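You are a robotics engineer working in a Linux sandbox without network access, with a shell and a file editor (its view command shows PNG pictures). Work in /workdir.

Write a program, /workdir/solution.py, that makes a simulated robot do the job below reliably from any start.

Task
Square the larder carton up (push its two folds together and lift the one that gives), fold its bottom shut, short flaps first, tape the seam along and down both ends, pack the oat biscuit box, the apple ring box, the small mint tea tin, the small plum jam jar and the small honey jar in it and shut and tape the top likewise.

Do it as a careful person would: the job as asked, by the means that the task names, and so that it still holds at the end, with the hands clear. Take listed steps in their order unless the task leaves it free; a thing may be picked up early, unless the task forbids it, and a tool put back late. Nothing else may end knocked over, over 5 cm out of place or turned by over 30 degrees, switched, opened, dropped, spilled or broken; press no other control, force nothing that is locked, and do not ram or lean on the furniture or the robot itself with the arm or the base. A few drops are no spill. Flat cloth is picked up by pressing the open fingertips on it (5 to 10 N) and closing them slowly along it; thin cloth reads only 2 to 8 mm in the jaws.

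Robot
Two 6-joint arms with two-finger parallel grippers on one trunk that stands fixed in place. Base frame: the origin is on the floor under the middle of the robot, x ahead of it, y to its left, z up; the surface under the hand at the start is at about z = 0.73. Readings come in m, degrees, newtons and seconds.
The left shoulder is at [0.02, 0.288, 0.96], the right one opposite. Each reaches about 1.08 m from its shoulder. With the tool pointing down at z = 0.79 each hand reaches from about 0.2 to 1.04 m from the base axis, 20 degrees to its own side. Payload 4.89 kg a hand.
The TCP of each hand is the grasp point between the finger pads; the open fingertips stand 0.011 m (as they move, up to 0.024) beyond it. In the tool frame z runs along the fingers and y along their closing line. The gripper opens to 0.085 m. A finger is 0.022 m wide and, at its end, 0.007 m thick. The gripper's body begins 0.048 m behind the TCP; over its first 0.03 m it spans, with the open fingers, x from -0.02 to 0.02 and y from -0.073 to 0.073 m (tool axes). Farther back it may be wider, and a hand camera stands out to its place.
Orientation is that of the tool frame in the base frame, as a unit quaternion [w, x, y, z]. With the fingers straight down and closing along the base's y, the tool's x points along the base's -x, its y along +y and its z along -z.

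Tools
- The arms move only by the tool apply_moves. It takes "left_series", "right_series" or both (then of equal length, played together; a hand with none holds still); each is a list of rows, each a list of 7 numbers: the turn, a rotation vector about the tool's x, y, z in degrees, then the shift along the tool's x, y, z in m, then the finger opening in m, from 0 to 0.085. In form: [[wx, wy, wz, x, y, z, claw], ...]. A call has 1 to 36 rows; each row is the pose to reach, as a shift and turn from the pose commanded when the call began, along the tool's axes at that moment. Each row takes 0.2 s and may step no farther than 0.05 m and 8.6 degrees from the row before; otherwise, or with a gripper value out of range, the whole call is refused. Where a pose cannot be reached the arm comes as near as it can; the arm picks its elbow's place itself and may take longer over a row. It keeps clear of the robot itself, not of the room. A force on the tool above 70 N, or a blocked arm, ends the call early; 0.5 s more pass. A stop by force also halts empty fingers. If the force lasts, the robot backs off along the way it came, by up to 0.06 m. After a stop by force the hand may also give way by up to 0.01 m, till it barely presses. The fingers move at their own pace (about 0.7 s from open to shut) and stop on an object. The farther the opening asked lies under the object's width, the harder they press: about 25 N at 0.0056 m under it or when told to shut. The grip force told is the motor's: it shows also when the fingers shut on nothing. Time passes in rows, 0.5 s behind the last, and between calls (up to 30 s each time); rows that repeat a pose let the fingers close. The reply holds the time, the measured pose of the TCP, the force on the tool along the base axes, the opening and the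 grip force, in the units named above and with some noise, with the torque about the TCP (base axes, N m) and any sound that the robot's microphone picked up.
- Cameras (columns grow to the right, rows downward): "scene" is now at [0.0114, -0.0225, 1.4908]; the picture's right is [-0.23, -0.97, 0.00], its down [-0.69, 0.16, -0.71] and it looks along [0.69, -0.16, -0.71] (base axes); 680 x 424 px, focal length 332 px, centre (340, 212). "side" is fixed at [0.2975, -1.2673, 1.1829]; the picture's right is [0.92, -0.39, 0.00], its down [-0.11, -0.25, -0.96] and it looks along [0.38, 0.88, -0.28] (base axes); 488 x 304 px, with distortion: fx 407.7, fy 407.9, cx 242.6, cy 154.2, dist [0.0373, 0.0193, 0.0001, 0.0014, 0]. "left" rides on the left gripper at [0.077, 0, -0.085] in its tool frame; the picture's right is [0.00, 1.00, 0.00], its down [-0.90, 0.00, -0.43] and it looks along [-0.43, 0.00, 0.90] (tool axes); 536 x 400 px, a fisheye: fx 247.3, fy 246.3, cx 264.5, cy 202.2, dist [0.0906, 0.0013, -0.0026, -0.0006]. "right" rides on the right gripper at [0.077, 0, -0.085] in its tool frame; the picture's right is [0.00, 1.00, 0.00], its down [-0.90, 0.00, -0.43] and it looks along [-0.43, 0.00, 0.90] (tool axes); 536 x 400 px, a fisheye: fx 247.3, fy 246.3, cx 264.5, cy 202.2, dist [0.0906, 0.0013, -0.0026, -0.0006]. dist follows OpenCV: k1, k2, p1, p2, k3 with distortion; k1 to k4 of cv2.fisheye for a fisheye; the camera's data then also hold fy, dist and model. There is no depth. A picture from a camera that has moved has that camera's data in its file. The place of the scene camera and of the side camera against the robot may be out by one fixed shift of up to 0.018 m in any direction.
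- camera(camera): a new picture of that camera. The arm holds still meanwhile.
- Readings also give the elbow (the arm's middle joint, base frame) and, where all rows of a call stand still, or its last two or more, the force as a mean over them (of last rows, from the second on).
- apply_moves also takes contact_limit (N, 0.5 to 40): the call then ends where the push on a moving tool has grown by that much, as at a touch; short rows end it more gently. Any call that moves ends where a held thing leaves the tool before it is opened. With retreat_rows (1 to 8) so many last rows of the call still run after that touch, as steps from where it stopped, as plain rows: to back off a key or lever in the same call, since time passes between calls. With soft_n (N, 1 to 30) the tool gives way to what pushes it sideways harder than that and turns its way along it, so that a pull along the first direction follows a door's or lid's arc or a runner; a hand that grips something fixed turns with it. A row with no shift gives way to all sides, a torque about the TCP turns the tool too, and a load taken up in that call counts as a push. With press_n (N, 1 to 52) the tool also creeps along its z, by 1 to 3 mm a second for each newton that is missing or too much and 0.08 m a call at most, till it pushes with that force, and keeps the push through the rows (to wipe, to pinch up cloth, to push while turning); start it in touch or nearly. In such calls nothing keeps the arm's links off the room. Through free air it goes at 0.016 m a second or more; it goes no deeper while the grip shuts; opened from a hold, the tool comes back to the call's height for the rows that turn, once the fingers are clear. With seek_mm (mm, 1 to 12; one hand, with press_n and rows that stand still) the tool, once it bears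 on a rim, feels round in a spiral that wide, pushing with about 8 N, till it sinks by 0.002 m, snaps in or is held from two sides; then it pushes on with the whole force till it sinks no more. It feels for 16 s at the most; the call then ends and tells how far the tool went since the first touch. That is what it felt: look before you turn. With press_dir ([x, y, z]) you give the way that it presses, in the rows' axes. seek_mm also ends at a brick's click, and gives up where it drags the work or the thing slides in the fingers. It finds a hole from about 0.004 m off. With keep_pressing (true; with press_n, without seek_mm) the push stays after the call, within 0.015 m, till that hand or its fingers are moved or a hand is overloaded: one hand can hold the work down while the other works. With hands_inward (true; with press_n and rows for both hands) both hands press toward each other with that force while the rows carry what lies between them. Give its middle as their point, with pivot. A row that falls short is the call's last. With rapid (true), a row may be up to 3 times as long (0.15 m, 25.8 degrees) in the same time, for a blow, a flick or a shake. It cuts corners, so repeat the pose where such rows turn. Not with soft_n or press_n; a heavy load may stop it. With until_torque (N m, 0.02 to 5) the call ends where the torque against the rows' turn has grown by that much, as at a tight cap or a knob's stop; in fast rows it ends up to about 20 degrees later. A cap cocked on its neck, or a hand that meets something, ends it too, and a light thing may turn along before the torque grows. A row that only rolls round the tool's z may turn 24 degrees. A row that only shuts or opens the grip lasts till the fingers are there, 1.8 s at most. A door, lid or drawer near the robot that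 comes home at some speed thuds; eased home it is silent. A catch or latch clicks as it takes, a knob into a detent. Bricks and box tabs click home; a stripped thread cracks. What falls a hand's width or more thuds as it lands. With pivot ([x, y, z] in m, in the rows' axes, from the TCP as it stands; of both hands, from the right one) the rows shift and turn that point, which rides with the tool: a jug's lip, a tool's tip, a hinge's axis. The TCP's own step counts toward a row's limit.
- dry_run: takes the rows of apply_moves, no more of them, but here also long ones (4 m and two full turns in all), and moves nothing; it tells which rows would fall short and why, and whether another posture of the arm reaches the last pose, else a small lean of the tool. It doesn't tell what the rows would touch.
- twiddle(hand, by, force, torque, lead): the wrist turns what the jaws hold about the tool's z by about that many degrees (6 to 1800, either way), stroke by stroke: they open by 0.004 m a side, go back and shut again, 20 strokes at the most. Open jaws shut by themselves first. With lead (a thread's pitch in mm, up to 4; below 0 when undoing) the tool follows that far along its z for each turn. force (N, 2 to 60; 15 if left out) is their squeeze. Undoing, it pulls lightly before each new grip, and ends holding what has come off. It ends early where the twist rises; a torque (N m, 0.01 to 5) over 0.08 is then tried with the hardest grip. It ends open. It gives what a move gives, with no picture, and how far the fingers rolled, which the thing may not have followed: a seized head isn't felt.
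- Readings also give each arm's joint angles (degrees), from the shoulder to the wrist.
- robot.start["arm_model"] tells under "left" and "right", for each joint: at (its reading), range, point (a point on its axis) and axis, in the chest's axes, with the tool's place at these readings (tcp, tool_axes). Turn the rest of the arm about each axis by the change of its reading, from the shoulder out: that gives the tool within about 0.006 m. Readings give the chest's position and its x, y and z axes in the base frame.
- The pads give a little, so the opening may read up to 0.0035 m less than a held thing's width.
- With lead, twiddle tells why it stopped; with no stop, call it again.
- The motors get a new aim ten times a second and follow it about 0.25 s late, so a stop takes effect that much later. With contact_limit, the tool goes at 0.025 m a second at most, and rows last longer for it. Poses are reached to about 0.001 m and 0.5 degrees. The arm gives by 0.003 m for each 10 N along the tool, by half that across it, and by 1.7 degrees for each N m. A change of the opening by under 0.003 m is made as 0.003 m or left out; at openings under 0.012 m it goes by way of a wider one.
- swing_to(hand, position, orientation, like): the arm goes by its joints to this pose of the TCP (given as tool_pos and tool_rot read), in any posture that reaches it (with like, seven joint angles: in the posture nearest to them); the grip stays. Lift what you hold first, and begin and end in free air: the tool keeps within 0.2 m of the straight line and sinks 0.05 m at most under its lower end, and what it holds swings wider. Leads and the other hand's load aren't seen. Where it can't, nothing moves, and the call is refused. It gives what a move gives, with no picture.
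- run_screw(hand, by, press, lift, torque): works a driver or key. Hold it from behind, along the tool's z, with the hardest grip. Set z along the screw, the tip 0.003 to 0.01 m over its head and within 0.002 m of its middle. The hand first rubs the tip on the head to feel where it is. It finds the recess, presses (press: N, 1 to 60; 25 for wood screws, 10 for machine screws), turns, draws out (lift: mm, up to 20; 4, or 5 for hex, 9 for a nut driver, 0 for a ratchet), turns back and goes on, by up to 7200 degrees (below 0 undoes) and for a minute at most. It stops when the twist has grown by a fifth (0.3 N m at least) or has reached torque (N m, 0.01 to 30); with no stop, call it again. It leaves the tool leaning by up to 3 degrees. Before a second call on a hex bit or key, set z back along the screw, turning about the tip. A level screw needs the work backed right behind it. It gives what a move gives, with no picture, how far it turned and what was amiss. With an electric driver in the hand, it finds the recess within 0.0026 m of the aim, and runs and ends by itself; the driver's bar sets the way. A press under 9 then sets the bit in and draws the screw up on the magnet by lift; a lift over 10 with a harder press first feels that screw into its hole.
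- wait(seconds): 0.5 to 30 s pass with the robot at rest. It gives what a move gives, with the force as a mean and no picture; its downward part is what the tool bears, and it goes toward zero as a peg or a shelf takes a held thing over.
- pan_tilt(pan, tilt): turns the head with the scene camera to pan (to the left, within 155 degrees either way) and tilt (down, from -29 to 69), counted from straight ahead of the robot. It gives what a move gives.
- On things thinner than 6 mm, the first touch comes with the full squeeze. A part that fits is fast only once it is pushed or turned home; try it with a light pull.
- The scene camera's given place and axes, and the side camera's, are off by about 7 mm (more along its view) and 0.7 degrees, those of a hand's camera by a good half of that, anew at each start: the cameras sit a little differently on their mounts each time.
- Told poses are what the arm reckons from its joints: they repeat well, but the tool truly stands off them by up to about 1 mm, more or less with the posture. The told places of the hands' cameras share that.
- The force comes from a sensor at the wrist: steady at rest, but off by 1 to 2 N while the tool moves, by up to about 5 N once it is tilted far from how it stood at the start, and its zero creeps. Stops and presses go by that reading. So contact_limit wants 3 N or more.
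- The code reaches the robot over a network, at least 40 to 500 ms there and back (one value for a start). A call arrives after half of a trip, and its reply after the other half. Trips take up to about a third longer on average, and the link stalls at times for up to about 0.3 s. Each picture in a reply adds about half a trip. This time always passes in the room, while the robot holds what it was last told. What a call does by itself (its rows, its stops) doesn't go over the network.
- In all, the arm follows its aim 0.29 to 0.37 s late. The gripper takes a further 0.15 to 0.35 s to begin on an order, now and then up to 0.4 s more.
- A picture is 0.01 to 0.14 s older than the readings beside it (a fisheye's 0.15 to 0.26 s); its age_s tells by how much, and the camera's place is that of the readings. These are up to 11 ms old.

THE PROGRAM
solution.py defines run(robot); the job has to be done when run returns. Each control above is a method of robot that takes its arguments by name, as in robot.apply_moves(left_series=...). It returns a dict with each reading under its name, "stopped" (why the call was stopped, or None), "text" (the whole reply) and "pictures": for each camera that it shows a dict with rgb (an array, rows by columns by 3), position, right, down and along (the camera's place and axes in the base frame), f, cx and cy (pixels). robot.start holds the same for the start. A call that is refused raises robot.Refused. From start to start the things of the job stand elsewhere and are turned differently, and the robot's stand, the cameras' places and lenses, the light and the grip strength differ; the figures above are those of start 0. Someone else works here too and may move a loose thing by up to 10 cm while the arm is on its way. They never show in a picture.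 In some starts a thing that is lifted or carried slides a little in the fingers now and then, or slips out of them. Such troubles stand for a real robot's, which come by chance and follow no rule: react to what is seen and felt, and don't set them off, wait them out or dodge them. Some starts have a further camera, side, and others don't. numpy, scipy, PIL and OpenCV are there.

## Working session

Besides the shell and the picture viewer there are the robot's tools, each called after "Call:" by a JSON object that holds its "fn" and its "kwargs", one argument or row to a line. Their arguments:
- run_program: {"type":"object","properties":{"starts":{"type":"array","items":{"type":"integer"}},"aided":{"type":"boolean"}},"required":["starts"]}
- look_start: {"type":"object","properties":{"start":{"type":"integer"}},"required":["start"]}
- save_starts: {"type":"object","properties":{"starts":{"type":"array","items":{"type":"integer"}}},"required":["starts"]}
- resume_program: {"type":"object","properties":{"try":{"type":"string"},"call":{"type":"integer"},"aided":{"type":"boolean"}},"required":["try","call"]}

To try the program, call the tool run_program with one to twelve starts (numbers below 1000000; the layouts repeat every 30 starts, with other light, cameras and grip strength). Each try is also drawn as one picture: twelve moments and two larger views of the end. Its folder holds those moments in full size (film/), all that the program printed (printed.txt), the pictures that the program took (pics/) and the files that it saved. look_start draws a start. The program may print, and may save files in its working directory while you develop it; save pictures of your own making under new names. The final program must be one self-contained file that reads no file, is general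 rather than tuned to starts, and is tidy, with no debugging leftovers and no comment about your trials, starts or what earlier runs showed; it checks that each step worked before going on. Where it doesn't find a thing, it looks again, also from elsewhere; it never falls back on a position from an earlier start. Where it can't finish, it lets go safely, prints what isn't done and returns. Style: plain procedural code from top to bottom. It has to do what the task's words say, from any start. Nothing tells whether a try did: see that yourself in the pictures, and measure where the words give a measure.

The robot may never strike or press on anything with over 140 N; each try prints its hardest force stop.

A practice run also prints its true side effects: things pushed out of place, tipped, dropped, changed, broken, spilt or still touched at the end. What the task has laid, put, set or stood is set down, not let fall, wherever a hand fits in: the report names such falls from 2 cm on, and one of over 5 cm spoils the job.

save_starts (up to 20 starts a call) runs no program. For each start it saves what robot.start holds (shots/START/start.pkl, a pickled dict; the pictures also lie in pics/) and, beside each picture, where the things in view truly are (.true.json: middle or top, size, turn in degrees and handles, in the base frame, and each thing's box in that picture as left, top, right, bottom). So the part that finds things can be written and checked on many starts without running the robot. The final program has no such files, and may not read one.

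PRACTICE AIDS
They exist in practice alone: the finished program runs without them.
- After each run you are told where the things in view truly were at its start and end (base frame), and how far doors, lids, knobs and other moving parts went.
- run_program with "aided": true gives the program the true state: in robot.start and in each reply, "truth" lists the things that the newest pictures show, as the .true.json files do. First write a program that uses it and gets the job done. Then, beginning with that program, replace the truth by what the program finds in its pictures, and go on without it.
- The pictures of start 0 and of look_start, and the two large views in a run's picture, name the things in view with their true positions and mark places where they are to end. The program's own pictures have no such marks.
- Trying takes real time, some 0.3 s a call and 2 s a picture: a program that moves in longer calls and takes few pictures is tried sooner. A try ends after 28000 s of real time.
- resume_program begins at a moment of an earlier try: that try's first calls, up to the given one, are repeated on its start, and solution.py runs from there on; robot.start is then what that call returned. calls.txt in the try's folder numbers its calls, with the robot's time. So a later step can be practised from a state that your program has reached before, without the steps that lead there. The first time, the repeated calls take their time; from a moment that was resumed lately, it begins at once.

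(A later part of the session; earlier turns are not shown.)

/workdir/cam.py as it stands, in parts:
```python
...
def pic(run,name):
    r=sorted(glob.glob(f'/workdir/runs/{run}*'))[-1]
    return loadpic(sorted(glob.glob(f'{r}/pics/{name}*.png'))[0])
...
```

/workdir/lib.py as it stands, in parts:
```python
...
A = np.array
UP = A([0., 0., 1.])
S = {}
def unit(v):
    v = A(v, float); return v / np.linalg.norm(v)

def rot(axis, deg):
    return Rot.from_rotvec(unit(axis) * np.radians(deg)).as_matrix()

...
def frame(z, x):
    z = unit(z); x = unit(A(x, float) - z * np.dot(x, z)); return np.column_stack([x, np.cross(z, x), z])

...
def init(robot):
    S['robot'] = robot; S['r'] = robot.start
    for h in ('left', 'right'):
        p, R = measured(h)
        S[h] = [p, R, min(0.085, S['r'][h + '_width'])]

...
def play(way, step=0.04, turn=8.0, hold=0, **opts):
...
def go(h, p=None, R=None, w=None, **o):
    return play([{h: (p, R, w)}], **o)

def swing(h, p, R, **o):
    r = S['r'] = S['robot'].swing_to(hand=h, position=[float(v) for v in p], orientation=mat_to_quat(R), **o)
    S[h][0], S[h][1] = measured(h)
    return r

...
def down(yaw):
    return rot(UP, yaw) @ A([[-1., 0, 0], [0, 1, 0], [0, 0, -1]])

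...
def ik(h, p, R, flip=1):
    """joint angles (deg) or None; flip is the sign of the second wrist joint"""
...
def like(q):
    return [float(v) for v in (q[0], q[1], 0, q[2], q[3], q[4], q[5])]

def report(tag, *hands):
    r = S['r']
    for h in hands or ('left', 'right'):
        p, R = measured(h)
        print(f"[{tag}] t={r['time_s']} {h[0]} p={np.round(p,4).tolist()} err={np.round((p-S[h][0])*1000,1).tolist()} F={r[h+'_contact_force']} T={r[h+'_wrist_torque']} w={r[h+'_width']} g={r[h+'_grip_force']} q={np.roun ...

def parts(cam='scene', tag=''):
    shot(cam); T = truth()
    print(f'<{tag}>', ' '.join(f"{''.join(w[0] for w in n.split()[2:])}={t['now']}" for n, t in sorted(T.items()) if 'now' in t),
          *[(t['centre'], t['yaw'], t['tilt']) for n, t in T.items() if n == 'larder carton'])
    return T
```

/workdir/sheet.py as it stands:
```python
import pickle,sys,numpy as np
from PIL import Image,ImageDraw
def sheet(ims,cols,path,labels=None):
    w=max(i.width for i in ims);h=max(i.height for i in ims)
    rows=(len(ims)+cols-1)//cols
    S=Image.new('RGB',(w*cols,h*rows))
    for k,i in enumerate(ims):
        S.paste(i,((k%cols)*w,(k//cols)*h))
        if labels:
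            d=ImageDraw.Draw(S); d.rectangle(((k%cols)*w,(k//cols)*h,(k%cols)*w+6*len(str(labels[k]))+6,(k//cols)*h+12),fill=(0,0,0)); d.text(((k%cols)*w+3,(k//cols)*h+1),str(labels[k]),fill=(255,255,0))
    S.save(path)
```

Call:
{"fn": "run_program", "kwargs": {
  "starts": [6],
  "aided": true
}}

```text
start 6: the program ran to its end; ended at 36 s after 26 calls; force stops 0; side effects: lp carton is still touched; lp carton right is still touched; lp carton back is still touched; lp carton left is still touched; picture: runs/007_start6/film.png
truly, at the start (base frame, m): larder carton middle [0.74, -0.135, 0.732], turned -90.0 degrees; oat biscuit box middle [0.851, 0.246, 0.761], turned 142.0 degrees; larder carton inside top [0.695, -0.135, 0.808], turned -90.0 degrees; apple ring box middle [0.813, 0.161, 0.765], turned 142.0 degrees; small mint tea tin middle [0.933, 0.182, 0.774], turned 142.0 degrees; small plum jam jar middle [0.977, 0.261, 0.771], turned 142.0 degrees; small honey jar middle [0.901, 0.32, 0.771], turned 142.0 degrees; larder carton back bottom flap middle [0.651, -0.285, 0.741], turned to 0.0 degrees (shut 90.0, open 0.0); larder carton right bottom flap middle [0.655, -0.32, 0.734], turned to -0.0 degrees (shut 90.0, open 0.0); larder carton front bottom flap middle [0.651, -0.135, 0.732], turned to 0.0 degrees (shut 90.0, open 0.0); larder carton left bottom flap middle [0.655, -0.1, 0.738], turned to 0.0 degrees (shut 90.0, open 0.0); larder carton back wall middle [0.74, -0.285, 0.741], turned to 178.0 degrees (shut 90.0, open 0.0); larder carton left wall middle [0.74, -0.1, 0.738], turned to 2.0 degrees (shut 90.0, open 0.0); larder carton back top flap middle [0.829, -0.285, 0.741], turned to 0.0 degrees (shut 90.0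, open 0.0); larder carton front top flap middle [0.829, -0.135, 0.732], turned to 0.0 degrees (shut 90.0, open 0.0); larder carton left top flap middle [0.825, -0.1, 0.738], turned to 0.0 degrees (shut 90.0, open 0.0)
truly, at the end (base frame, m): larder carton middle [0.742, -0.111, 0.732], turned -90.0 degrees; oat biscuit box middle [0.851, 0.246, 0.761], turned 142.0 degrees; larder carton inside top [0.697, -0.111, 0.808], turned -90.0 degrees; apple ring box middle [0.813, 0.161, 0.765], turned 142.0 degrees; small mint tea tin middle [0.933, 0.182, 0.774], turned 142.0 degrees; small plum jam jar middle [0.977, 0.261, 0.771], turned 142.0 degrees; small honey jar middle [0.901, 0.32, 0.771], turned 142.0 degrees; larder carton left wall middle [0.742, -0.075, 0.749], turned to 10.1 degrees (shut 90.0, open 0.0); larder carton right wall middle [0.741, -0.296, 0.745], turned to 10.1 degrees (shut 90.0, open 0.0); larder carton left top flap middle [0.827, -0.075, 0.749], turned to 0.0 degrees (shut 90.0, open 0.0); larder carton left bottom flap middle [0.657, -0.075, 0.749], turned to 0.0 degrees (shut 90.0, open 0.0); larder carton back wall middle [0.741, -0.259, 0.762], turned to 169.9 degrees (shut 90.0, open 0.0); larder carton right bottom flap middle [0.656, -0.295, 0.745], turned to -0.0 degrees (shut 90.0, open 0.0); larder carton front top flap middle [0.831, -0.112, 0.732], turned to 0.0 degrees (shut 90.0, open 0.0); larder carton front bottom flap middle [0.653, -0.111, 0.732], turned to 0.0 degrees (shut 90.0, open 0.0); larder carton back top flap middle [0.83, -0.259, 0.762], turned to 0.0 degrees (shut 90.0, open 0.0)
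truly, parts that move: larder carton back bottom flap turns from 90 (shut) to 0 (open) degrees: 0 at the start, 0 to 0 on the way, 0 at the end; larder carton right bottom flap turns from 90 (shut) to 0 (open) degrees: -0 at the start, -0 to -0 on the way, -0 at the end; larder carton front bottom flap turns from 90 (shut) to 0 (open) degrees: 0 at the start, 0 to 0 on the way, 0 at the end; larder carton left bottom flap turns from 90 (shut) to 0 (open) degrees: 0 at the start, 0 to 0 on the way, 0 at the end; larder carton back wall turns from 90 (shut) to 0 (open) degrees: 178 at the start, 169.9 to 178 on the way, 169.9 at the end; larder carton left wall turns from 90 (shut) to 0 (open) degrees: 2 at the start, 2 to 10.1 on the way, 10.1 at the end; larder carton back top flap turns from 90 (shut) to 0 (open) degrees: 0 at the start, 0 to 0 on the way, 0 at the end; larder carton front top flap turns from 90 (shut) to 0 (open) degrees: 0 at the start, 0 to 0 on the way, 0 at the end
lw=2.1 rbf=-0.0 ([0.741, -0.12, 0.732], -90.0, 0)
[r in] t=25.1 l p=[0.7417, -0.0002, 0.7556] err=[2.3, 11.6, 0.9] F=[0.1, 25.2, 4.0] T=[0.45, 0.05, -0.01] w=0.0 g=33.8 q=[20, 54, 70, 127, 82, 20]
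[r in] t=25.1 r p=[0.7407, -0.3875, 0.7593] err=[0.2, -10.7, 1.4] F=[0.9, -27.0, 1.2] T=[-0.55, 0.14, 0.07] w=0.0 g=32.5 q=[-15, 43, 92, 130, 72, -16]
<> bbf=0.0 btf=0.0 bw=177.8 fbf=0.0 ftf=0.0 lbf=0.0 ltf=0.0 lw=2.2 rbf=-0.0 ([0.741, -0.117, 0.732], -90.0, 0)
[r in] t=27.2 l p=[0.7422, 0.0018, 0.7559] err=[2.8, 13.6, 1.2] F=[0.8, 31.1, 4.8] T=[0.63, 0.14, -0.04] w=0.0 g=33.8 q=[20, 54, 70, 126, 82, 20]
[r in] t=27.2 r p=[0.7406, -0.3839, 0.7598] err=[0.1, -13.1, 1.9] F=[0.6, -34.3, 1.0] T=[-0.58, 0.11, 0.04] w=0.0 g=32.7 q=[-15, 43, 92, 130, 72, -15]
<> bbf=0.0 btf=0.0 bw=177.5 fbf=0.0 ftf=0.0 lbf=0.0 ltf=0.0 lw=2.4 rbf=-0.0 ([0.742, -0.114, 0.732], -90.0, 0)
[r in] t=29.3 l p=[0.7423, 0.0043, 0.756] err=[2.9, 16.1, 1.3] F=[0.1, 38.1, 5.6] T=[0.75, 0.08, -0.04] w=0.0 g=34.0 q=[19, 54, 70, 126, 82, 20]
[r in] t=29.3 r p=[0.7412, -0.3807, 0.7604] err=[0.7, -15.9, 2.5] F=[0.3, -41.4, 1.8] T=[-0.78, 0.1, 0.03] w=0.0 g=31.7 q=[-14, 43, 92, 130, 73, -15]
<> bbf=0.0 btf=0.0 bw=177.5 fbf=0.0 ftf=0.0 lbf=0.0 ltf=0.0 lw=2.5 rbf=-0.0 ([0.742, -0.112, 0.732], -90.0, 0)
[r up] t=31.4 l p=[0.7423, 0.0045, 0.7561] err=[2.9, 16.3, 1.4] F=[0.1, 38.7, 5.6] T=[0.73, 0.08, -0.03] w=0.0 g=33.5 q=[19, 54, 70, 126, 82, 20]
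[r up] t=31.4 r p=[0.7413, -0.3803, 0.7667] err=[0.8, -15.5, 2.8] F=[0.8, -39.2, 2.3] T=[-0.72, 0.13, 0.02] w=0.0 g=32.4 q=[-14, 42, 92, 129, 73, -15]
<> bbf=0.0 btf=0.0 bw=175.0 fbf=0.0 ftf=0.0 lbf=0.0 ltf=0.0 lw=5.0 rbf=-0.0 ([0.742, -0.111, 0.732], -90.0, 0)
[r up] t=33.5 l p=[0.7423, 0.0046, 0.7561] err=[2.9, 16.4, 1.4] F=[-0.1, 38.8, 5.5] T=[0.73, 0.05, -0.04] w=0.0 g=33.6 q=[19, 54, 70, 126, 83, 20]
[r up] t=33.5 r p=[0.7414, -0.3795, 0.773] err=[0.9, -14.7, 3.1] F=[0.2, -38.5, 3.3] T=[-0.65, 0.08, -0.03] w=0.0 g=32.3 q=[-14, 42, 91, 129, 72, -15]
<> bbf=0.0 btf=0.0 bw=172.6 fbf=0.0 ftf=0.0 lbf=0.0 ltf=0.0 lw=7.4 rbf=-0.0 ([0.742, -0.111, 0.732], -90.0, 0)
[r up] t=35.7 l p=[0.7424, 0.0046, 0.7561] err=[3.0, 16.4, 1.4] F=[0.2, 38.8, 5.2] T=[0.71, 0.07, -0.03] w=0.0 g=34.0 q=[19, 54, 70, 126, 83, 20]
[r up] t=35.7 r p=[0.7412, -0.3786, 0.7801] err=[0.7, -13.8, 4.2] F=[0.1, -35.7, 4.4] T=[-0.59, 0.03, -0.07] w=0.0 g=32.3 q=[-14, 41, 91, 128, 72, -15]
<> bbf=0.0 btf=0.0 bw=169.9 fbf=0.0 ftf=0.0 lbf=0.0 ltf=0.0 lw=10.1 rbf=-0.0 ([0.742, -0.111, 0.732], -90.0, 0)
```

```bash
cd /workdir
cat > solution.py <<'E'
import sys, os
sys.path.insert(0, '/workdir')
from lib import *

def run(robot):
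    init(robot)
    C = rot(UP, -90); ex, ey = C[:, 0], C[:, 1]
    RL = rot(ey, -10) @ down(0); RR = rot(ey, 20) @ down(0)
    S['left'][0] -= A([3.0, 16.4, 1.4]) / 1000; S['right'][0] -= A([0.7, -13.8, 4.2]) / 1000
    S['left'][1], S['right'][1] = RL, RR; S['left'][2] = S['right'][2] = 0
    eL = lambda R: 0.0235 * R[:, 2] - 0.007 * R[:, 1]
    eR = lambda R: 0.0235 * R[:, 2] + 0.007 * R[:, 1]
    L0 = S['left'][0] + eL(RL); R0 = S['right'][0] + eR(RR)
    arc = lambda a: 0.15 * (np.cos(np.radians(a)) * ex + np.sin(np.radians(a)) * UP)
    H = R0 - arc(11.5)
    def state(a):
        slack = np.interp(a, [11, 25], [0, 0.023])
        d = unit(arc(a) + 0.22 * ex)
        Rl = rot(ey, -np.interp(a, [30, 80], [10, 45])) @ down(0)
        Rr = rot(ey, np.interp(a, [10, 70], [20, -10])) @ down(0)
        lift = 0.014 * (np.sin(np.radians(np.interp(a, [30, 80], [10, 45]))) - np.sin(np.radians(10)))
        return {'left': (L0 + UP * lift - eL(Rl), Rl, 0), 'right': (H + arc(a) + slack * ex - UP * np.interp(a, [25, 70], [0, 0.012]) - eR(Rr), Rr, 0)}
    a0 = 11.5
    for a in (18, 25, 40, 55, 70, 85, 100):
        play([state(b) for b in np.linspace(a0, a, 8)[1:]], step=0.005, hold=2); a0 = a
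        report(f'a{a}'); parts()
    go('right', S['right'][0] + ex * 0.06, step=0.005, hold=2); report('rel'); parts()
    go('right', S['right'][0] + ex * 0.04 + UP * 0.08, step=0.02, hold=2); report('rel'); parts()
    robot.wait(seconds=20); parts()
E
```

```text
(no output)
```

Call:
{"fn": "resume_program", "kwargs": {
  "try": "007_start6",
  "call": 26,
  "aided": true
}}

```text
start 6: the program ran to its end; ended at 91 s after 20 calls; force stops 0; side effects: none; picture: runs/008_start6/film.png
truly, at the start (base frame, m): larder carton middle [0.74, -0.135, 0.732], turned -90.0 degrees; oat biscuit box middle [0.851, 0.246, 0.761], turned 142.0 degrees; larder carton inside top [0.695, -0.135, 0.808], turned -90.0 degrees; apple ring box middle [0.813, 0.161, 0.765], turned 142.0 degrees; small mint tea tin middle [0.933, 0.182, 0.774], turned 142.0 degrees; small plum jam jar middle [0.977, 0.261, 0.771], turned 142.0 degrees; small honey jar middle [0.901, 0.32, 0.771], turned 142.0 degrees; larder carton back bottom flap middle [0.651, -0.285, 0.741], turned to 0.0 degrees (shut 90.0, open 0.0); larder carton right bottom flap middle [0.655, -0.32, 0.734], turned to -0.0 degrees (shut 90.0, open 0.0); larder carton front bottom flap middle [0.651, -0.135, 0.732], turned to 0.0 degrees (shut 90.0, open 0.0); larder carton left bottom flap middle [0.655, -0.1, 0.738], turned to 0.0 degrees (shut 90.0, open 0.0); larder carton back wall middle [0.74, -0.285, 0.741], turned to 178.0 degrees (shut 90.0, open 0.0); larder carton left wall middle [0.74, -0.1, 0.738], turned to 2.0 degrees (shut 90.0, open 0.0); larder carton back top flap middle [0.829, -0.285, 0.741], turned to 0.0 degrees (shut 90.0, open 0.0); larder carton front top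 flap middle [0.829, -0.135, 0.732], turned to 0.0 degrees (shut 90.0, open 0.0); larder carton left top flap middle [0.825, -0.1, 0.738], turned to 0.0 degrees (shut 90.0, open 0.0)
truly, at the end (base frame, m): larder carton middle [0.74, -0.132, 0.732], turned -90.0 degrees; oat biscuit box middle [0.851, 0.246, 0.761], turned 142.0 degrees; larder carton inside top [0.695, -0.132, 0.808], turned -90.0 degrees; apple ring box middle [0.813, 0.161, 0.765], turned 142.0 degrees; small mint tea tin middle [0.933, 0.182, 0.774], turned 142.0 degrees; small plum jam jar middle [0.977, 0.261, 0.771], turned 142.0 degrees; small honey jar middle [0.901, 0.32, 0.771], turned 142.0 degrees; larder carton left wall middle [0.74, -0.068, 0.793], turned to 50.5 degrees (shut 90.0, open 0.0); larder carton left top flap middle [0.825, -0.068, 0.793], turned to 0.0 degrees (shut 90.0, open 0.0); larder carton left bottom flap middle [0.655, -0.068, 0.793], turned to 0.0 degrees (shut 90.0, open 0.0); larder carton back wall middle [0.74, -0.227, 0.851], turned to 129.5 degrees (shut 90.0, open 0.0); larder carton front top flap middle [0.828, -0.132, 0.732], turned to 0.0 degrees (shut 90.0, open 0.0); larder carton front bottom flap middle [0.651, -0.132, 0.732], turned to 0.0 degrees (shut 90.0, open 0.0); larder carton back top flap middle [0.829, -0.227, 0.851], turned to 0.0 degrees (shut 90.0, open 0.0); larder carton back bottom flap middle [0.651, -0.227, 0.851], turned to 0.0 degrees (shut 90.0, open 0.0); larder carton right wall middle [0.74, -0.291, 0.79], turned to 50.5 degrees (shut 90.0, open 0.0)
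truly, parts that move: larder carton back bottom flap turns from 90 (shut) to 0 (open) degrees: 0 at the start, 0 to 0 on the way, 0 at the end; larder carton right bottom flap turns from 90 (shut) to 0 (open) degrees: -0 at the start, -0 to -0 on the way, -0 at the end; larder carton front bottom flap turns from 90 (shut) to 0 (open) degrees: 0 at the start, 0 to 0 on the way, 0 at the end; larder carton left bottom flap turns from 90 (shut) to 0 (open) degrees: 0 at the start, 0 to 0 on the way, 0 at the end; larder carton back wall turns from 90 (shut) to 0 (open) degrees: 178 at the start, 72.8 to 178 on the way, 129.5 at the end; larder carton left wall turns from 90 (shut) to 0 (open) degrees: 2 at the start, 2 to 107.2 on the way, 50.5 at the end; larder carton back top flap turns from 90 (shut) to 0 (open) degrees: 0 at the start, 0 to 0 on the way, 0 at the end; larder carton front top flap turns from 90 (shut) to 0 (open) degrees: 0 at the start, 0 to 0 on the way, 0 at the end
0031, 0.7545] err=[1.8, 8.9, 0.3] F=[0.3, 19.3, -1.7] T=[0.23, 0.1, -0.12] w=0.0 g=34.5 q=[14, 53, 78, 138, 64, 16]
[a55] t=50.2 r p=[0.7413, -0.326, 0.8753] err=[0.9, -7.8, 10.4] F=[-1.3, -20.9, 21.3] T=[-0.19, -0.03, 0.02] w=0.0 g=32.0 q=[-2, 34, 86, 121, 94, -2]
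<> bbf=0.0 btf=0.0 bw=127.0 ftf=0.0 lbf=0.0 ltf=0.0 lw=53.0 rbf=-0.0 rw=53.0 ([0.741, -0.122, 0.732], -90.0, 0)
[a70] t=54.5 l p=[0.7408, 0.0071, 0.7526] err=[1.5, 10.0, -0.4] F=[0.0, 20.7, -1.9] T=[0.24, 0.17, -0.09] w=0.0 g=34.3 q=[11, 54, 81, 144, 54, 14]
[a70] t=54.5 r p=[0.7417, -0.2847, 0.8966] err=[1.3, -4.4, 17.1] F=[-2.5, -15.9, 34.6] T=[-0.02, 0.27, 0.05] w=0.0 g=32.4 q=[4, 34, 82, 116, 100, 4]
<> bbf=0.0 btf=0.0 bw=109.5 ftf=0.0 lbf=0.0 ltf=0.0 lw=70.5 rbf=-0.0 rw=70.5 ([0.741, -0.123, 0.733], -90.0, 1)
[a85] t=58.9 l p=[0.7406, 0.0069, 0.7522] err=[1.3, 8.2, 0.5] F=[0.3, 16.6, -1.2] T=[0.11, 0.12, 0.01] w=0.0 g=34.7 q=[9, 56, 83, 147, 46, 13]
[a85] t=58.9 r p=[0.7417, -0.2428, 0.9059] err=[1.3, -0.7, 17.9] F=[-0.6, -3.8, 35.2] T=[0.0, 0.19, -0.03] w=0.0 g=32.3 q=[7, 35, 79, 114, 100, 7]
<> bbf=0.0 btf=0.0 bw=90.9 ftf=0.0 lbf=0.0 ltf=0.0 lw=89.1 rbf=-0.0 rw=89.1 ([0.741, -0.126, 0.735], -90.0, 1)
[a100] t=63.2 l p=[0.7402, 0.0049, 0.7521] err=[0.9, 6.2, 0.4] F=[-0.1, 12.2, -1.2] T=[-1.04, 0.09, -0.01] w=0.0 g=33.8 q=[9, 56, 83, 148, 44, 13]
[a100] t=63.2 r p=[0.7415, -0.204, 0.9015] err=[1.1, -1.0, 15.2] F=[-0.1, -2.3, 29.0] T=[-0.1, 0.11, -0.06] w=0.0 g=32.3 q=[10, 37, 77, 112, 100, 10]
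<> bbf=0.0 btf=0.0 bw=72.8 fbf=0.0 ftf=0.0 lbf=0.0 ltf=0.0 lw=107.2 rbf=-0.0 ([0.741, -0.132, 0.736], -90.0, 2)
[rel] t=67.1 l p=[0.7397, 0.0004, 0.7524] err=[0.4, 1.7, 0.7] F=[0.4, 0.9, -0.2] T=[-0.09, 0.09, 0.01] w=0.0 g=33.7 q=[10, 56, 82, 148, 46, 13]
[rel] t=67.1 r p=[0.7416, -0.2642, 0.9045] err=[1.2, -1.2, 18.2] F=[-0.1, -5.5, 35.8] T=[0.0, 0.1, 0.05] w=0.0 g=32.1 q=[5, 34, 81, 115, 100, 5]
<> bbf=0.0 btf=0.0 bw=98.1 ftf=0.0 lbf=0.0 ltf=0.0 lw=81.9 rbf=-0.0 rw=81.9 ([0.74, -0.133, 0.732], -90.0, 0)
[rel] t=69.7 l p=[0.7402, 0.0002, 0.7518] err=[0.9, 1.5, 0.1] F=[0.4, 0.4, 0.3] T=[0.0, 0.11, 0.02] w=0.0 g=34.1 q=[10, 56, 82, 148, 46, 13]
[rel] t=69.7 r p=[0.74, -0.3038, 0.9665] err=[-0.4, -0.8, 0.2] F=[0.4, 0.6, 0.7] T=[-0.06, 0.04, -0.01] w=0.0 g=32.7 q=[2, 30, 78, 108, 100, 2]
<> bbf=0.0 btf=0.0 bw=129.5 fbf=0.0 ftf=0.0 lbf=0.0 ltf=0.0 lw=50.5 rw=50.5 ([0.74, -0.132, 0.732], -90.0, 0)
<> bbf=0.0 btf=0.0 bw=129.5 fbf=0.0 ftf=0.0 lbf=0.0 ltf=0.0 lw=50.5 rw=50.5 ([0.74, -0.132, 0.732], -90.0, 0)
```

```bash
cd /workdir; head -9 runs/008_start6/printed.txt | cut -c1-170; cat runs/008_start6/calls.txt | tail -22 | tr '\n' ';'; ls runs/008_start6/pics | grep png | tr '\n' ' '; python3 - <<'E'
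from sheet import *
import glob
fs=sorted(glob.glob('runs/008_start6/pics/*scene.png'))[-9:-1]
sheet([Image.open(f).crop((300,130,560,300)).resize((455,298),Image.LANCZOS) for f in fs],4,'/tmp/v.png')
E
```

```text
[a18] t=38.6 l p=[0.7416, -0.0005, 0.7558] err=[2.3, 11.4, 1.3] F=[1.0, 25.8, 4.3] T=[0.38, 0.15, 0.04] w=0.0 g=34.4 q=[20, 54, 70, 127, 82, 20]
[a18] t=38.6 r p=[0.7414, -0.3796, 0.7964] err=[1.0, -9.0, 3.2] F=[-0.1, -21.8, 3.6] T=[-0.38, 0.04, -0.05] w=0.0 g=32.1 q=[-13, 39, 91, 127, 75, -14]
<> bbf=0.0 btf=0.0 bw=163.7 fbf=0.0 ftf=0.0 lbf=0.0 ltf=0.0 lw=16.3 rbf=-0.0 ([0.742, -0.117, 0.732], -90.0, 0)
[a25] t=41.6 l p=[0.7411, -0.0048, 0.7559] err=[1.8, 7.1, 1.4] F=[1.1, 14.8, 2.9] T=[0.14, 0.15, 0.07] w=0.0 g=33.6 q=[20, 54, 70, 127, 81, 20]
[a25] t=41.6 r p=[0.7408, -0.3791, 0.8117] err=[0.4, -5.0, 0.7] F=[-0.4, -13.3, 2.5] T=[-0.15, 0.04, -0.01] w=0.0 g=32.4 q=[-12, 38, 91, 126, 78, -12]
<> bbf=0.0 btf=0.0 bw=157.7 fbf=0.0 ftf=0.0 lbf=0.0 ltf=0.0 lw=22.3 rbf=-0.0 ([0.741, -0.122, 0.732], -90.0, 0)
[a40] t=45.9 l p=[0.7407, -0.001, 0.7551] err=[1.4, 8.3, 0.4] F=[-0.5, 16.3, 0.9] T=[0.24, 0.15, -0.04] w=0.0 g=34.3 q=[17, 54, 73, 132, 75, 18]
[a40] t=45.9 r p=[0.7408, -0.3574, 0.8467] err=[0.4, -7.3, 5.3] F=[-0.5, -17.8, 10.7] T=[-0.18, 0.15, 0.02] w=0.0 g=32.4 q=[-8, 35, 89, 124, 86, -8]
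<> bbf=0.0 btf=0.0 bw=142.6 fbf=0.0 ftf=0.0 lbf=0.0 ltf=0.0 lw=37.4 rbf=-0.0 ([0.741, -0.122, 0.732], -90.0, 0)
25 35.7 s apply_moves;26 35.9 s camera;27 38.6 s apply_moves;28 38.8 s camera;29 41.6 s apply_moves;30 41.7 s camera;31 45.9 s apply_moves;32 46.1 s camera;33 50.2 s apply_moves;34 50.4 s camera;35 54.5 s apply_moves;36 54.7 s camera;37 58.9 s apply_moves;38 59.0 s camera;39 63.2 s apply_moves;40 63.4 s camera;41 67.1 s apply_moves;42 67.3 s camera;43 69.7 s apply_moves;44 69.9 s camera;45 90.7 s wait;46 90.8 s camera;032_scene.png 034_scene.png 036_scene.png 038_scene.png 040_scene.png 042_scene.png 044_scene.png 046_scene.png 048_scene.png 050_scene.png 053_scene.png 
```

View /tmp/v.png

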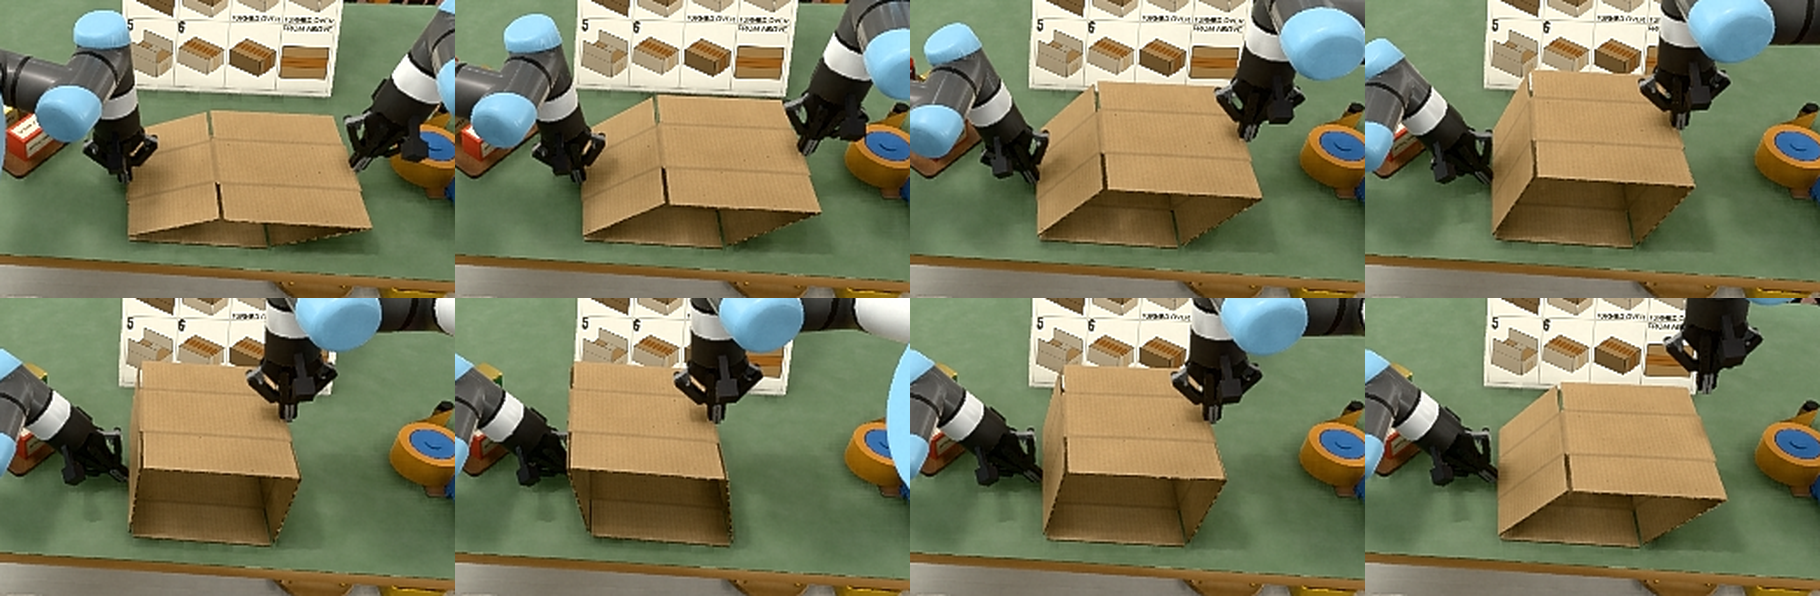

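```bash
cd /workdir
cat > solution.py <<'E'
import sys, os
sys.path.insert(0, '/workdir')
from lib import *

def run(robot):
    init(robot)
    C = rot(UP, -90); ex, ey = C[:, 0], C[:, 1]
    RR = rot(ey, -10) @ down(0)
    S['left'][0] -= A([1.5, 10.0, -0.4]) / 1000; S['right'][0] -= A([1.3, -4.4, 17.1]) / 1000
    S['right'][1] = RR; S['left'][2] = S['right'][2] = 0
    arc = lambda a: 0.15 * (np.cos(np.radians(a)) * ex + np.sin(np.radians(a)) * UP)
    H = S['right'][0] - arc(70.5) + UP * 0.009 + ex * 0.004
    cur = [70.5]
    def to(a, dz=0):
        play([{'right': (H + arc(b) + UP * dz, None, 0)} for b in np.linspace(cur[0], a, 12)[1:]], step=0.008, hold=2); cur[0] = a
    to(85); report('85')
    go('left', S['left'][0] - ex * 0.03 + UP * 0.02); go('left', S['left'][0] + A([-0.25, 0.05, 0.15]))
    report('free', 'right'); parts()
    for a, wait in ((120, 0), (120, 25), (150, 0), (150, 25)):
        to(a); report(a, 'right'); parts()
        if wait: robot.wait(seconds=wait)
        for b in (110, 100, 90, 80):
            to(b); report(b, 'right')
        parts()
    to(90)
    to(75)
    go('right', S['right'][0] + UP * 0.03, step=0.002, hold=2); parts()
E
```

```text
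(no output)
```

Call:
{"fn": "resume_program", "kwargs": {
  "try": "008_start6",
  "call": 36,
  "aided": true
}}

```text
start 6: the program ran to its end; ended at 214 s after 38 calls; force stops 2, the hardest at 82 N; side effects: none; picture: runs/009_start6/film.png
truly, at the start (base frame, m): larder carton middle [0.74, -0.135, 0.732], turned -90.0 degrees; oat biscuit box middle [0.851, 0.246, 0.761], turned 142.0 degrees; larder carton inside top [0.695, -0.135, 0.808], turned -90.0 degrees; apple ring box middle [0.813, 0.161, 0.765], turned 142.0 degrees; small mint tea tin middle [0.933, 0.182, 0.774], turned 142.0 degrees; small plum jam jar middle [0.977, 0.261, 0.771], turned 142.0 degrees; small honey jar middle [0.901, 0.32, 0.771], turned 142.0 degrees; larder carton back bottom flap middle [0.651, -0.285, 0.741], turned to 0.0 degrees (shut 90.0, open 0.0); larder carton right bottom flap middle [0.655, -0.32, 0.734], turned to -0.0 degrees (shut 90.0, open 0.0); larder carton front bottom flap middle [0.651, -0.135, 0.732], turned to 0.0 degrees (shut 90.0, open 0.0); larder carton left bottom flap middle [0.655, -0.1, 0.738], turned to 0.0 degrees (shut 90.0, open 0.0); larder carton back wall middle [0.74, -0.285, 0.741], turned to 178.0 degrees (shut 90.0, open 0.0); larder carton left wall middle [0.74, -0.1, 0.738], turned to 2.0 degrees (shut 90.0, open 0.0); larder carton back top flap middle [0.829, -0.285, 0.741], turned to 0.0 degrees (shut 90.0, open 0.0); larder carton front top flap middle [0.829, -0.135, 0.732], turned to 0.0 degrees (shut 90.0, open 0.0); larder carton left top flap middle [0.825, -0.1, 0.738], turned to 0.0 degrees (shut 90.0, open 0.0)
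truly, at the end (base frame, m): larder carton middle [0.742, -0.132, 0.732], turned -90.0 degrees; oat biscuit box middle [0.851, 0.246, 0.761], turned 142.0 degrees; larder carton inside top [0.697, -0.132, 0.808], turned -90.0 degrees; apple ring box middle [0.813, 0.161, 0.765], turned 142.0 degrees; small mint tea tin middle [0.933, 0.182, 0.774], turned 142.0 degrees; small plum jam jar middle [0.977, 0.261, 0.771], turned 142.0 degrees; small honey jar middle [0.901, 0.32, 0.771], turned 142.0 degrees; larder carton right wall middle [0.742, -0.255, 0.808], turned to 81.1 degrees (shut 90.0, open 0.0); larder carton back wall middle [0.742, -0.155, 0.884], turned to 98.9 degrees (shut 90.0, open 0.0); larder carton right bottom flap middle [0.657, -0.255, 0.807], turned to 0.0 degrees (shut 90.0, open 0.0); larder carton back bottom flap middle [0.653, -0.155, 0.884], turned to 0.0 degrees (shut 90.0, open 0.0); larder carton back top flap middle [0.831, -0.155, 0.884], turned to 0.0 degrees (shut 90.0, open 0.0); larder carton left bottom flap middle [0.657, -0.032, 0.808], turned to -0.0 degrees (shut 90.0, open 0.0); larder carton front bottom flap middle [0.653, -0.132, 0.732], turned to 0.1 degrees (shut 90.0, open 0.0); larder carton front top flap middle [0.831, -0.132, 0.732], turned to 0.1 degrees (shut 90.0, open 0.0); larder carton left wall middle [0.742, -0.031, 0.808], turned to 81.1 degrees (shut 90.0, open 0.0)
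truly, parts that move: larder carton back bottom flap turns from 90 (shut) to 0 (open) degrees: 0 at the start, 0 to 0 on the way, 0 at the end; larder carton right bottom flap turns from 90 (shut) to 0 (open) degrees: -0 at the start, -0 to -0 on the way, 0 at the end; larder carton front bottom flap turns from 90 (shut) to 0 (open) degrees: 0 at the start, 0 to 0.1 on the way, 0.1 at the end; larder carton left bottom flap turns from 90 (shut) to 0 (open) degrees: 0 at the start, 0 to 0 on the way, -0 at the end; larder carton back wall turns from 90 (shut) to 0 (open) degrees: 178 at the start, 45 to 178 on the way, 98.9 at the end; larder carton left wall turns from 90 (shut) to 0 (open) degrees: 2 at the start, 2 to 135 on the way, 81.1 at the end; larder carton back top flap turns from 90 (shut) to 0 (open) degrees: 0 at the start, 0 to 0 on the way, 0 at the end; larder carton front top flap turns from 90 (shut) to 0 (open) degrees: 0 at the start, 0 to 0.1 on the way, 0.1 at the end
w=0.0 g=32.0 q=[6, 34, 80, 114, 100, 6]
<> bbf=0.0 btf=0.0 bw=93.8 fbf=0.0 ftf=0.0 lbf=0.0 lw=86.2 rbf=-0.0 rw=86.2 ([0.74, -0.135, 0.732], -90.0, 0)
stopped: stopped in row 34 (right hand): the force on the tool passed its limit at 82 N (the readings are from after the stop); the commanded pose is now the measured one
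[150] t=135.3 r p=[0.7439, -0.1136, 0.8624] err=[0.0, 0.0, 0.0] F=[-0.5, -2.8, 8.1] T=[0.05, 0.06, 0.02] w=0.0048 g=0.0 q=[17, 44, 70, 111, 100, 17]
<> bbf=0.0 btf=0.0 bw=45.0 fbf=0.0 ftf=0.1 lw=135.0 rbf=-0.0 rtf=-0.0 rw=135.0 ([0.745, -0.1, 0.732], -90.0, 0)
[110] t=141.9 r p=[0.7416, -0.1838, 0.8876] err=[1.2, -0.7, -0.6] F=[1.0, 1.7, 3.5] T=[-0.05, 0.01, 0.0] w=0.0 g=0.4 q=[12, 39, 76, 114, 100, 12]
[100] t=145.3 r p=[0.7413, -0.2087, 0.8967] err=[0.9, -0.3, 1.8] F=[-1.9, 2.2, 7.8] T=[0.07, 0.05, 0.01] w=0.0 g=0.0 q=[10, 37, 78, 114, 100, 10]
[90] t=148.8 r p=[0.7414, -0.2347, 0.9015] err=[1.0, -0.3, 4.3] F=[-0.9, 1.7, 13.6] T=[0.1, 0.1, 0.01] w=0.0 g=0.0 q=[8, 36, 79, 114, 100, 8]
[80] t=152.2 r p=[0.7417, -0.2618, 0.9019] err=[1.3, -1.3, 7.0] F=[-1.1, -0.6, 18.1] T=[0.08, 0.2, 0.02] w=0.0 g=0.0 q=[6, 35, 81, 116, 100, 6]
<> bbf=0.0 btf=0.0 bw=93.4 fbf=0.0 ftf=0.1 lbf=0.0 lw=86.6 rbf=-0.0 rw=86.6 ([0.742, -0.133, 0.732], -90.0, 0)
stopped: stopped in row 34 (right hand): the force on the tool passed its limit at 81 N (the readings are from after the stop); the commanded pose is now the measured one
[150] t=159.8 r p=[0.7459, -0.1146, 0.8607] err=[0.0, 0.0, 0.0] F=[0.8, -0.2, 5.4] T=[0.01, 0.02, 0.01] w=0.0 g=0.0 q=[17, 44, 70, 113, 100, 17]
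<> bbf=0.0 btf=0.0 bw=45.0 fbf=0.0 ftf=0.1 lw=135.0 rbf=0.0 rtf=0.0 rw=135.0 ([0.747, -0.102, 0.732], -90.0, 0)
[110] t=191.8 r p=[0.7408, -0.1849, 0.8884] err=[0.4, -1.8, 0.2] F=[-0.2, 1.6, 4.2] T=[0.02, 0.06, -0.01] w=0.0 g=0.3 q=[12, 38, 77, 114, 101, 12]
[100] t=195.3 r p=[0.7407, -0.2093, 0.8969] err=[0.3, -0.9, 2.0] F=[-1.0, 1.9, 8.5] T=[0.12, 0.08, 0.0] w=0.0 g=0.0 q=[10, 37, 78, 115, 100, 10]
[90] t=198.7 r p=[0.7408, -0.2358, 0.9016] err=[0.4, -1.4, 4.4] F=[-1.2, 1.4, 12.4] T=[0.08, 0.12, 0.01] w=0.0 g=0.0 q=[8, 35, 80, 116, 100, 8]
[80] t=202.2 r p=[0.741, -0.262, 0.9017] err=[0.6, -1.5, 6.8] F=[-0.3, -1.2, 16.9] T=[0.15, 0.01, 0.03] w=0.0 g=0.0 q=[6, 34, 82, 117, 101, 6]
<> bbf=0.0 btf=0.0 bw=93.8 fbf=0.0 ftf=0.1 lbf=-0.0 lw=86.2 rbf=0.0 rw=86.2 ([0.742, -0.132, 0.732], -90.0, 0)
<> bbf=0.0 btf=0.0 bw=98.9 fbf=0.1 ftf=0.1 lbf=-0.0 lw=81.1 rbf=0.0 rw=81.1 ([0.742, -0.132, 0.732], -90.0, 0)
```

```bash
cd /workdir; cat $(ls -d runs/* | tail -1)/printed.txt | cut -c1-150 | head -14
```

```text
[85] t=58.5 l p=[0.7402, 0.0028, 0.7527] err=[0.9, 5.7, -0.2] F=[0.5, 10.1, -1.0] T=[0.1, 0.14, -0.02] w=0.0 g=34.0 q=[11, 54, 81, 144, 53, 14]
[85] t=58.5 r p=[0.7411, -0.2487, 0.9055] err=[0.7, -1.2, 8.9] F=[-0.3, -3.1, 17.8] T=[-0.05, -0.01, -0.01] w=0.0 g=32.6 q=[7, 35, 80, 114, 100, 7]
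[free] t=62.0 r p=[0.7411, -0.2485, 0.9055] err=[0.7, -1.0, 8.9] F=[0.4, -2.2, 18.0] T=[-0.06, 0.06, -0.03] w=0.0 g=31.9 q=[7, 35, 80, 114, 100, 7]
<> bbf=0.0 btf=0.0 bw=93.2 fbf=0.0 ftf=0.0 lbf=0.0 lw=86.8 rbf=-0.0 rw=86.8 ([0.74, -0.13, 0.732], -90.0, 0)
[120] t=67.9 r p=[0.7397, -0.1602, 0.8768] err=[-0.7, -0.8, -0.3] F=[-0.3, -0.6, 1.1] T=[0.0, -0.06, 0.03] w=0.0 g=32.6 q=[14, 40, 74, 112, 100, 14]
<> bbf=0.0 btf=0.0 bw=53.4 fbf=0.0 ftf=0.0 lw=126.6 rbf=-0.0 rtf=-0.0 rw=126.6 ([0.739, -0.134, 0.732], -90.0, 0)
[110] t=71.6 r p=[0.7397, -0.1838, 0.8901] err=[-0.7, -0.7, 1.9] F=[-1.0, 1.3, 4.2] T=[0.07, 0.05, 0.02] w=0.0 g=32.4 q=[12, 38, 76, 112, 100, 12]
[100] t=75.1 r p=[0.7398, -0.208, 0.8995] err=[-0.6, 0.4, 4.6] F=[0.1, 2.7, 10.0] T=[0.08, 0.1, 0.0] w=0.0 g=32.6 q=[10, 37, 77, 112, 100, 10]
[90] t=78.5 r p=[0.74, -0.2342, 0.9047] err=[-0.4, 0.2, 7.5] F=[-0.3, 1.2, 15.6] T=[0.17, 0.12, 0.04] w=0.0 g=32.3 q=[8, 36, 79, 113, 100, 8]
[80] t=82.0 r p=[0.7399, -0.2616, 0.9052] err=[-0.5, -1.1, 10.3] F=[-2.2, -1.6, 22.8] T=[0.12, 0.14, 0.07] w=0.0 g=32.4 q=[5, 34, 80, 114, 100, 6]
<> bbf=0.0 btf=0.0 bw=94.3 fbf=0.0 ftf=0.0 lbf=0.0 lw=85.7 rbf=-0.0 rw=85.7 ([0.74, -0.134, 0.732], -90.0, 0)
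[120] t=87.9 r p=[0.7395, -0.1599, 0.877] err=[-0.9, -0.5, -0.1] F=[1.0, -0.3, 1.6] T=[0.0, 0.05, 0.0] w=0.0 g=32.2 q=[14, 40, 74, 112, 100, 14]
<> bbf=0.0 btf=0.0 bw=54.1 fbf=0.0 ftf=0.0 lw=125.9 rbf=-0.0 rtf=-0.0 rw=125.9 ([0.739, -0.131, 0.732], -90.0, 0)
[110] t=117.3 r p=[0.7398, -0.1835, 0.8897] err=[-0.6, -0.4, 1.5] F=[-0.9, 1.4, 4.7] T=[0.07, -0.01, 0.02] w=0.0 g=31.8 q=[12, 39, 76, 112, 100, 12]
```

```bash
cd /workdir
cat > solution.py <<'E'
import sys, os
sys.path.insert(0, '/workdir')
from lib import *

def run(robot):
    init(robot)
    C = rot(UP, -90); ex, ey = C[:, 0], C[:, 1]
    RR = rot(ey, -10) @ down(0)
    S['left'][0] -= A([1.5, 10.0, -0.4]) / 1000; S['right'][0] -= A([1.3, -4.4, 17.1]) / 1000
    S['right'][1] = RR; S['left'][2] = S['right'][2] = 0
    arc = lambda a: 0.15 * (np.cos(np.radians(a)) * ex + np.sin(np.radians(a)) * UP)
    H = S['right'][0] - arc(70.5) + UP * 0.009 + ex * 0.004
    cur = [70.5]
    def to(a, dz=0):
        play([{'right': (H + arc(b) + UP * dz, None, 0)} for b in np.linspace(cur[0], a, 8)[1:]], step=0.008, hold=2); cur[0] = a
    to(85)
    go('left', S['left'][0] - ex * 0.03 + UP * 0.02); go('left', S['left'][0] + A([-0.25, 0.05, 0.15]))
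    to(127); report(127, 'right'); parts()
    go('right', S['right'][0] + UP * 0.06, step=0.002, hold=2); T = parts()
    a = T['larder carton back wall']['now']; a = 180 - a
    go('right', H + arc(a - 6) + UP * 0.03); cur[0] = a - 6
    go('right', H + arc(a - 6), step=0.004)
    to(84); T = parts()
    O = A(T['larder carton']['centre']) * [1, 1, 0] + [0, 0, 0.73]
    W = lambda x, y, z: O + C @ A([x, y, z])
    RL = frame(ey, -ex)
    tip = lambda x, y: W(x, y, 0.078) - 0.0235 * ey
    swing('left', tip(-0.14, -0.22) + UP * 0.06, RL, like=like(ik('left', tip(-0.14, -0.22), RL)))
    go('left', tip(-0.13, -0.16)); go('left', tip(-0.13, -0.10), step=0.02)
    def at(a):
        a = np.radians(a)
        c = A([-0.1117 + 0.055 * np.sin(a), -0.0465 - 0.055 * np.cos(a)])
        return tip(c[0] - (0.011 if a < np.pi / 2 else -0.011), c[1] - 0.002)
    go('left', at(0), step=0.01, hold=3); report(0, 'left')
    a0 = 0
    for a, back in ((20, 0), (45, 0), (90, 20), (120, 40), (150, 60)):
        play([{'left': (at(b), None, None)} for b in np.linspace(a0, a, 10)[1:]], step=0.008, hold=3); report(a, 'left'); parts()
        play([{'left': (at(b), None, None)} for b in np.linspace(a, back, 14)[1:]], step=0.008, hold=3); report(back, 'left'); parts()
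        a0 = back
E
```

```text
(no output)
```

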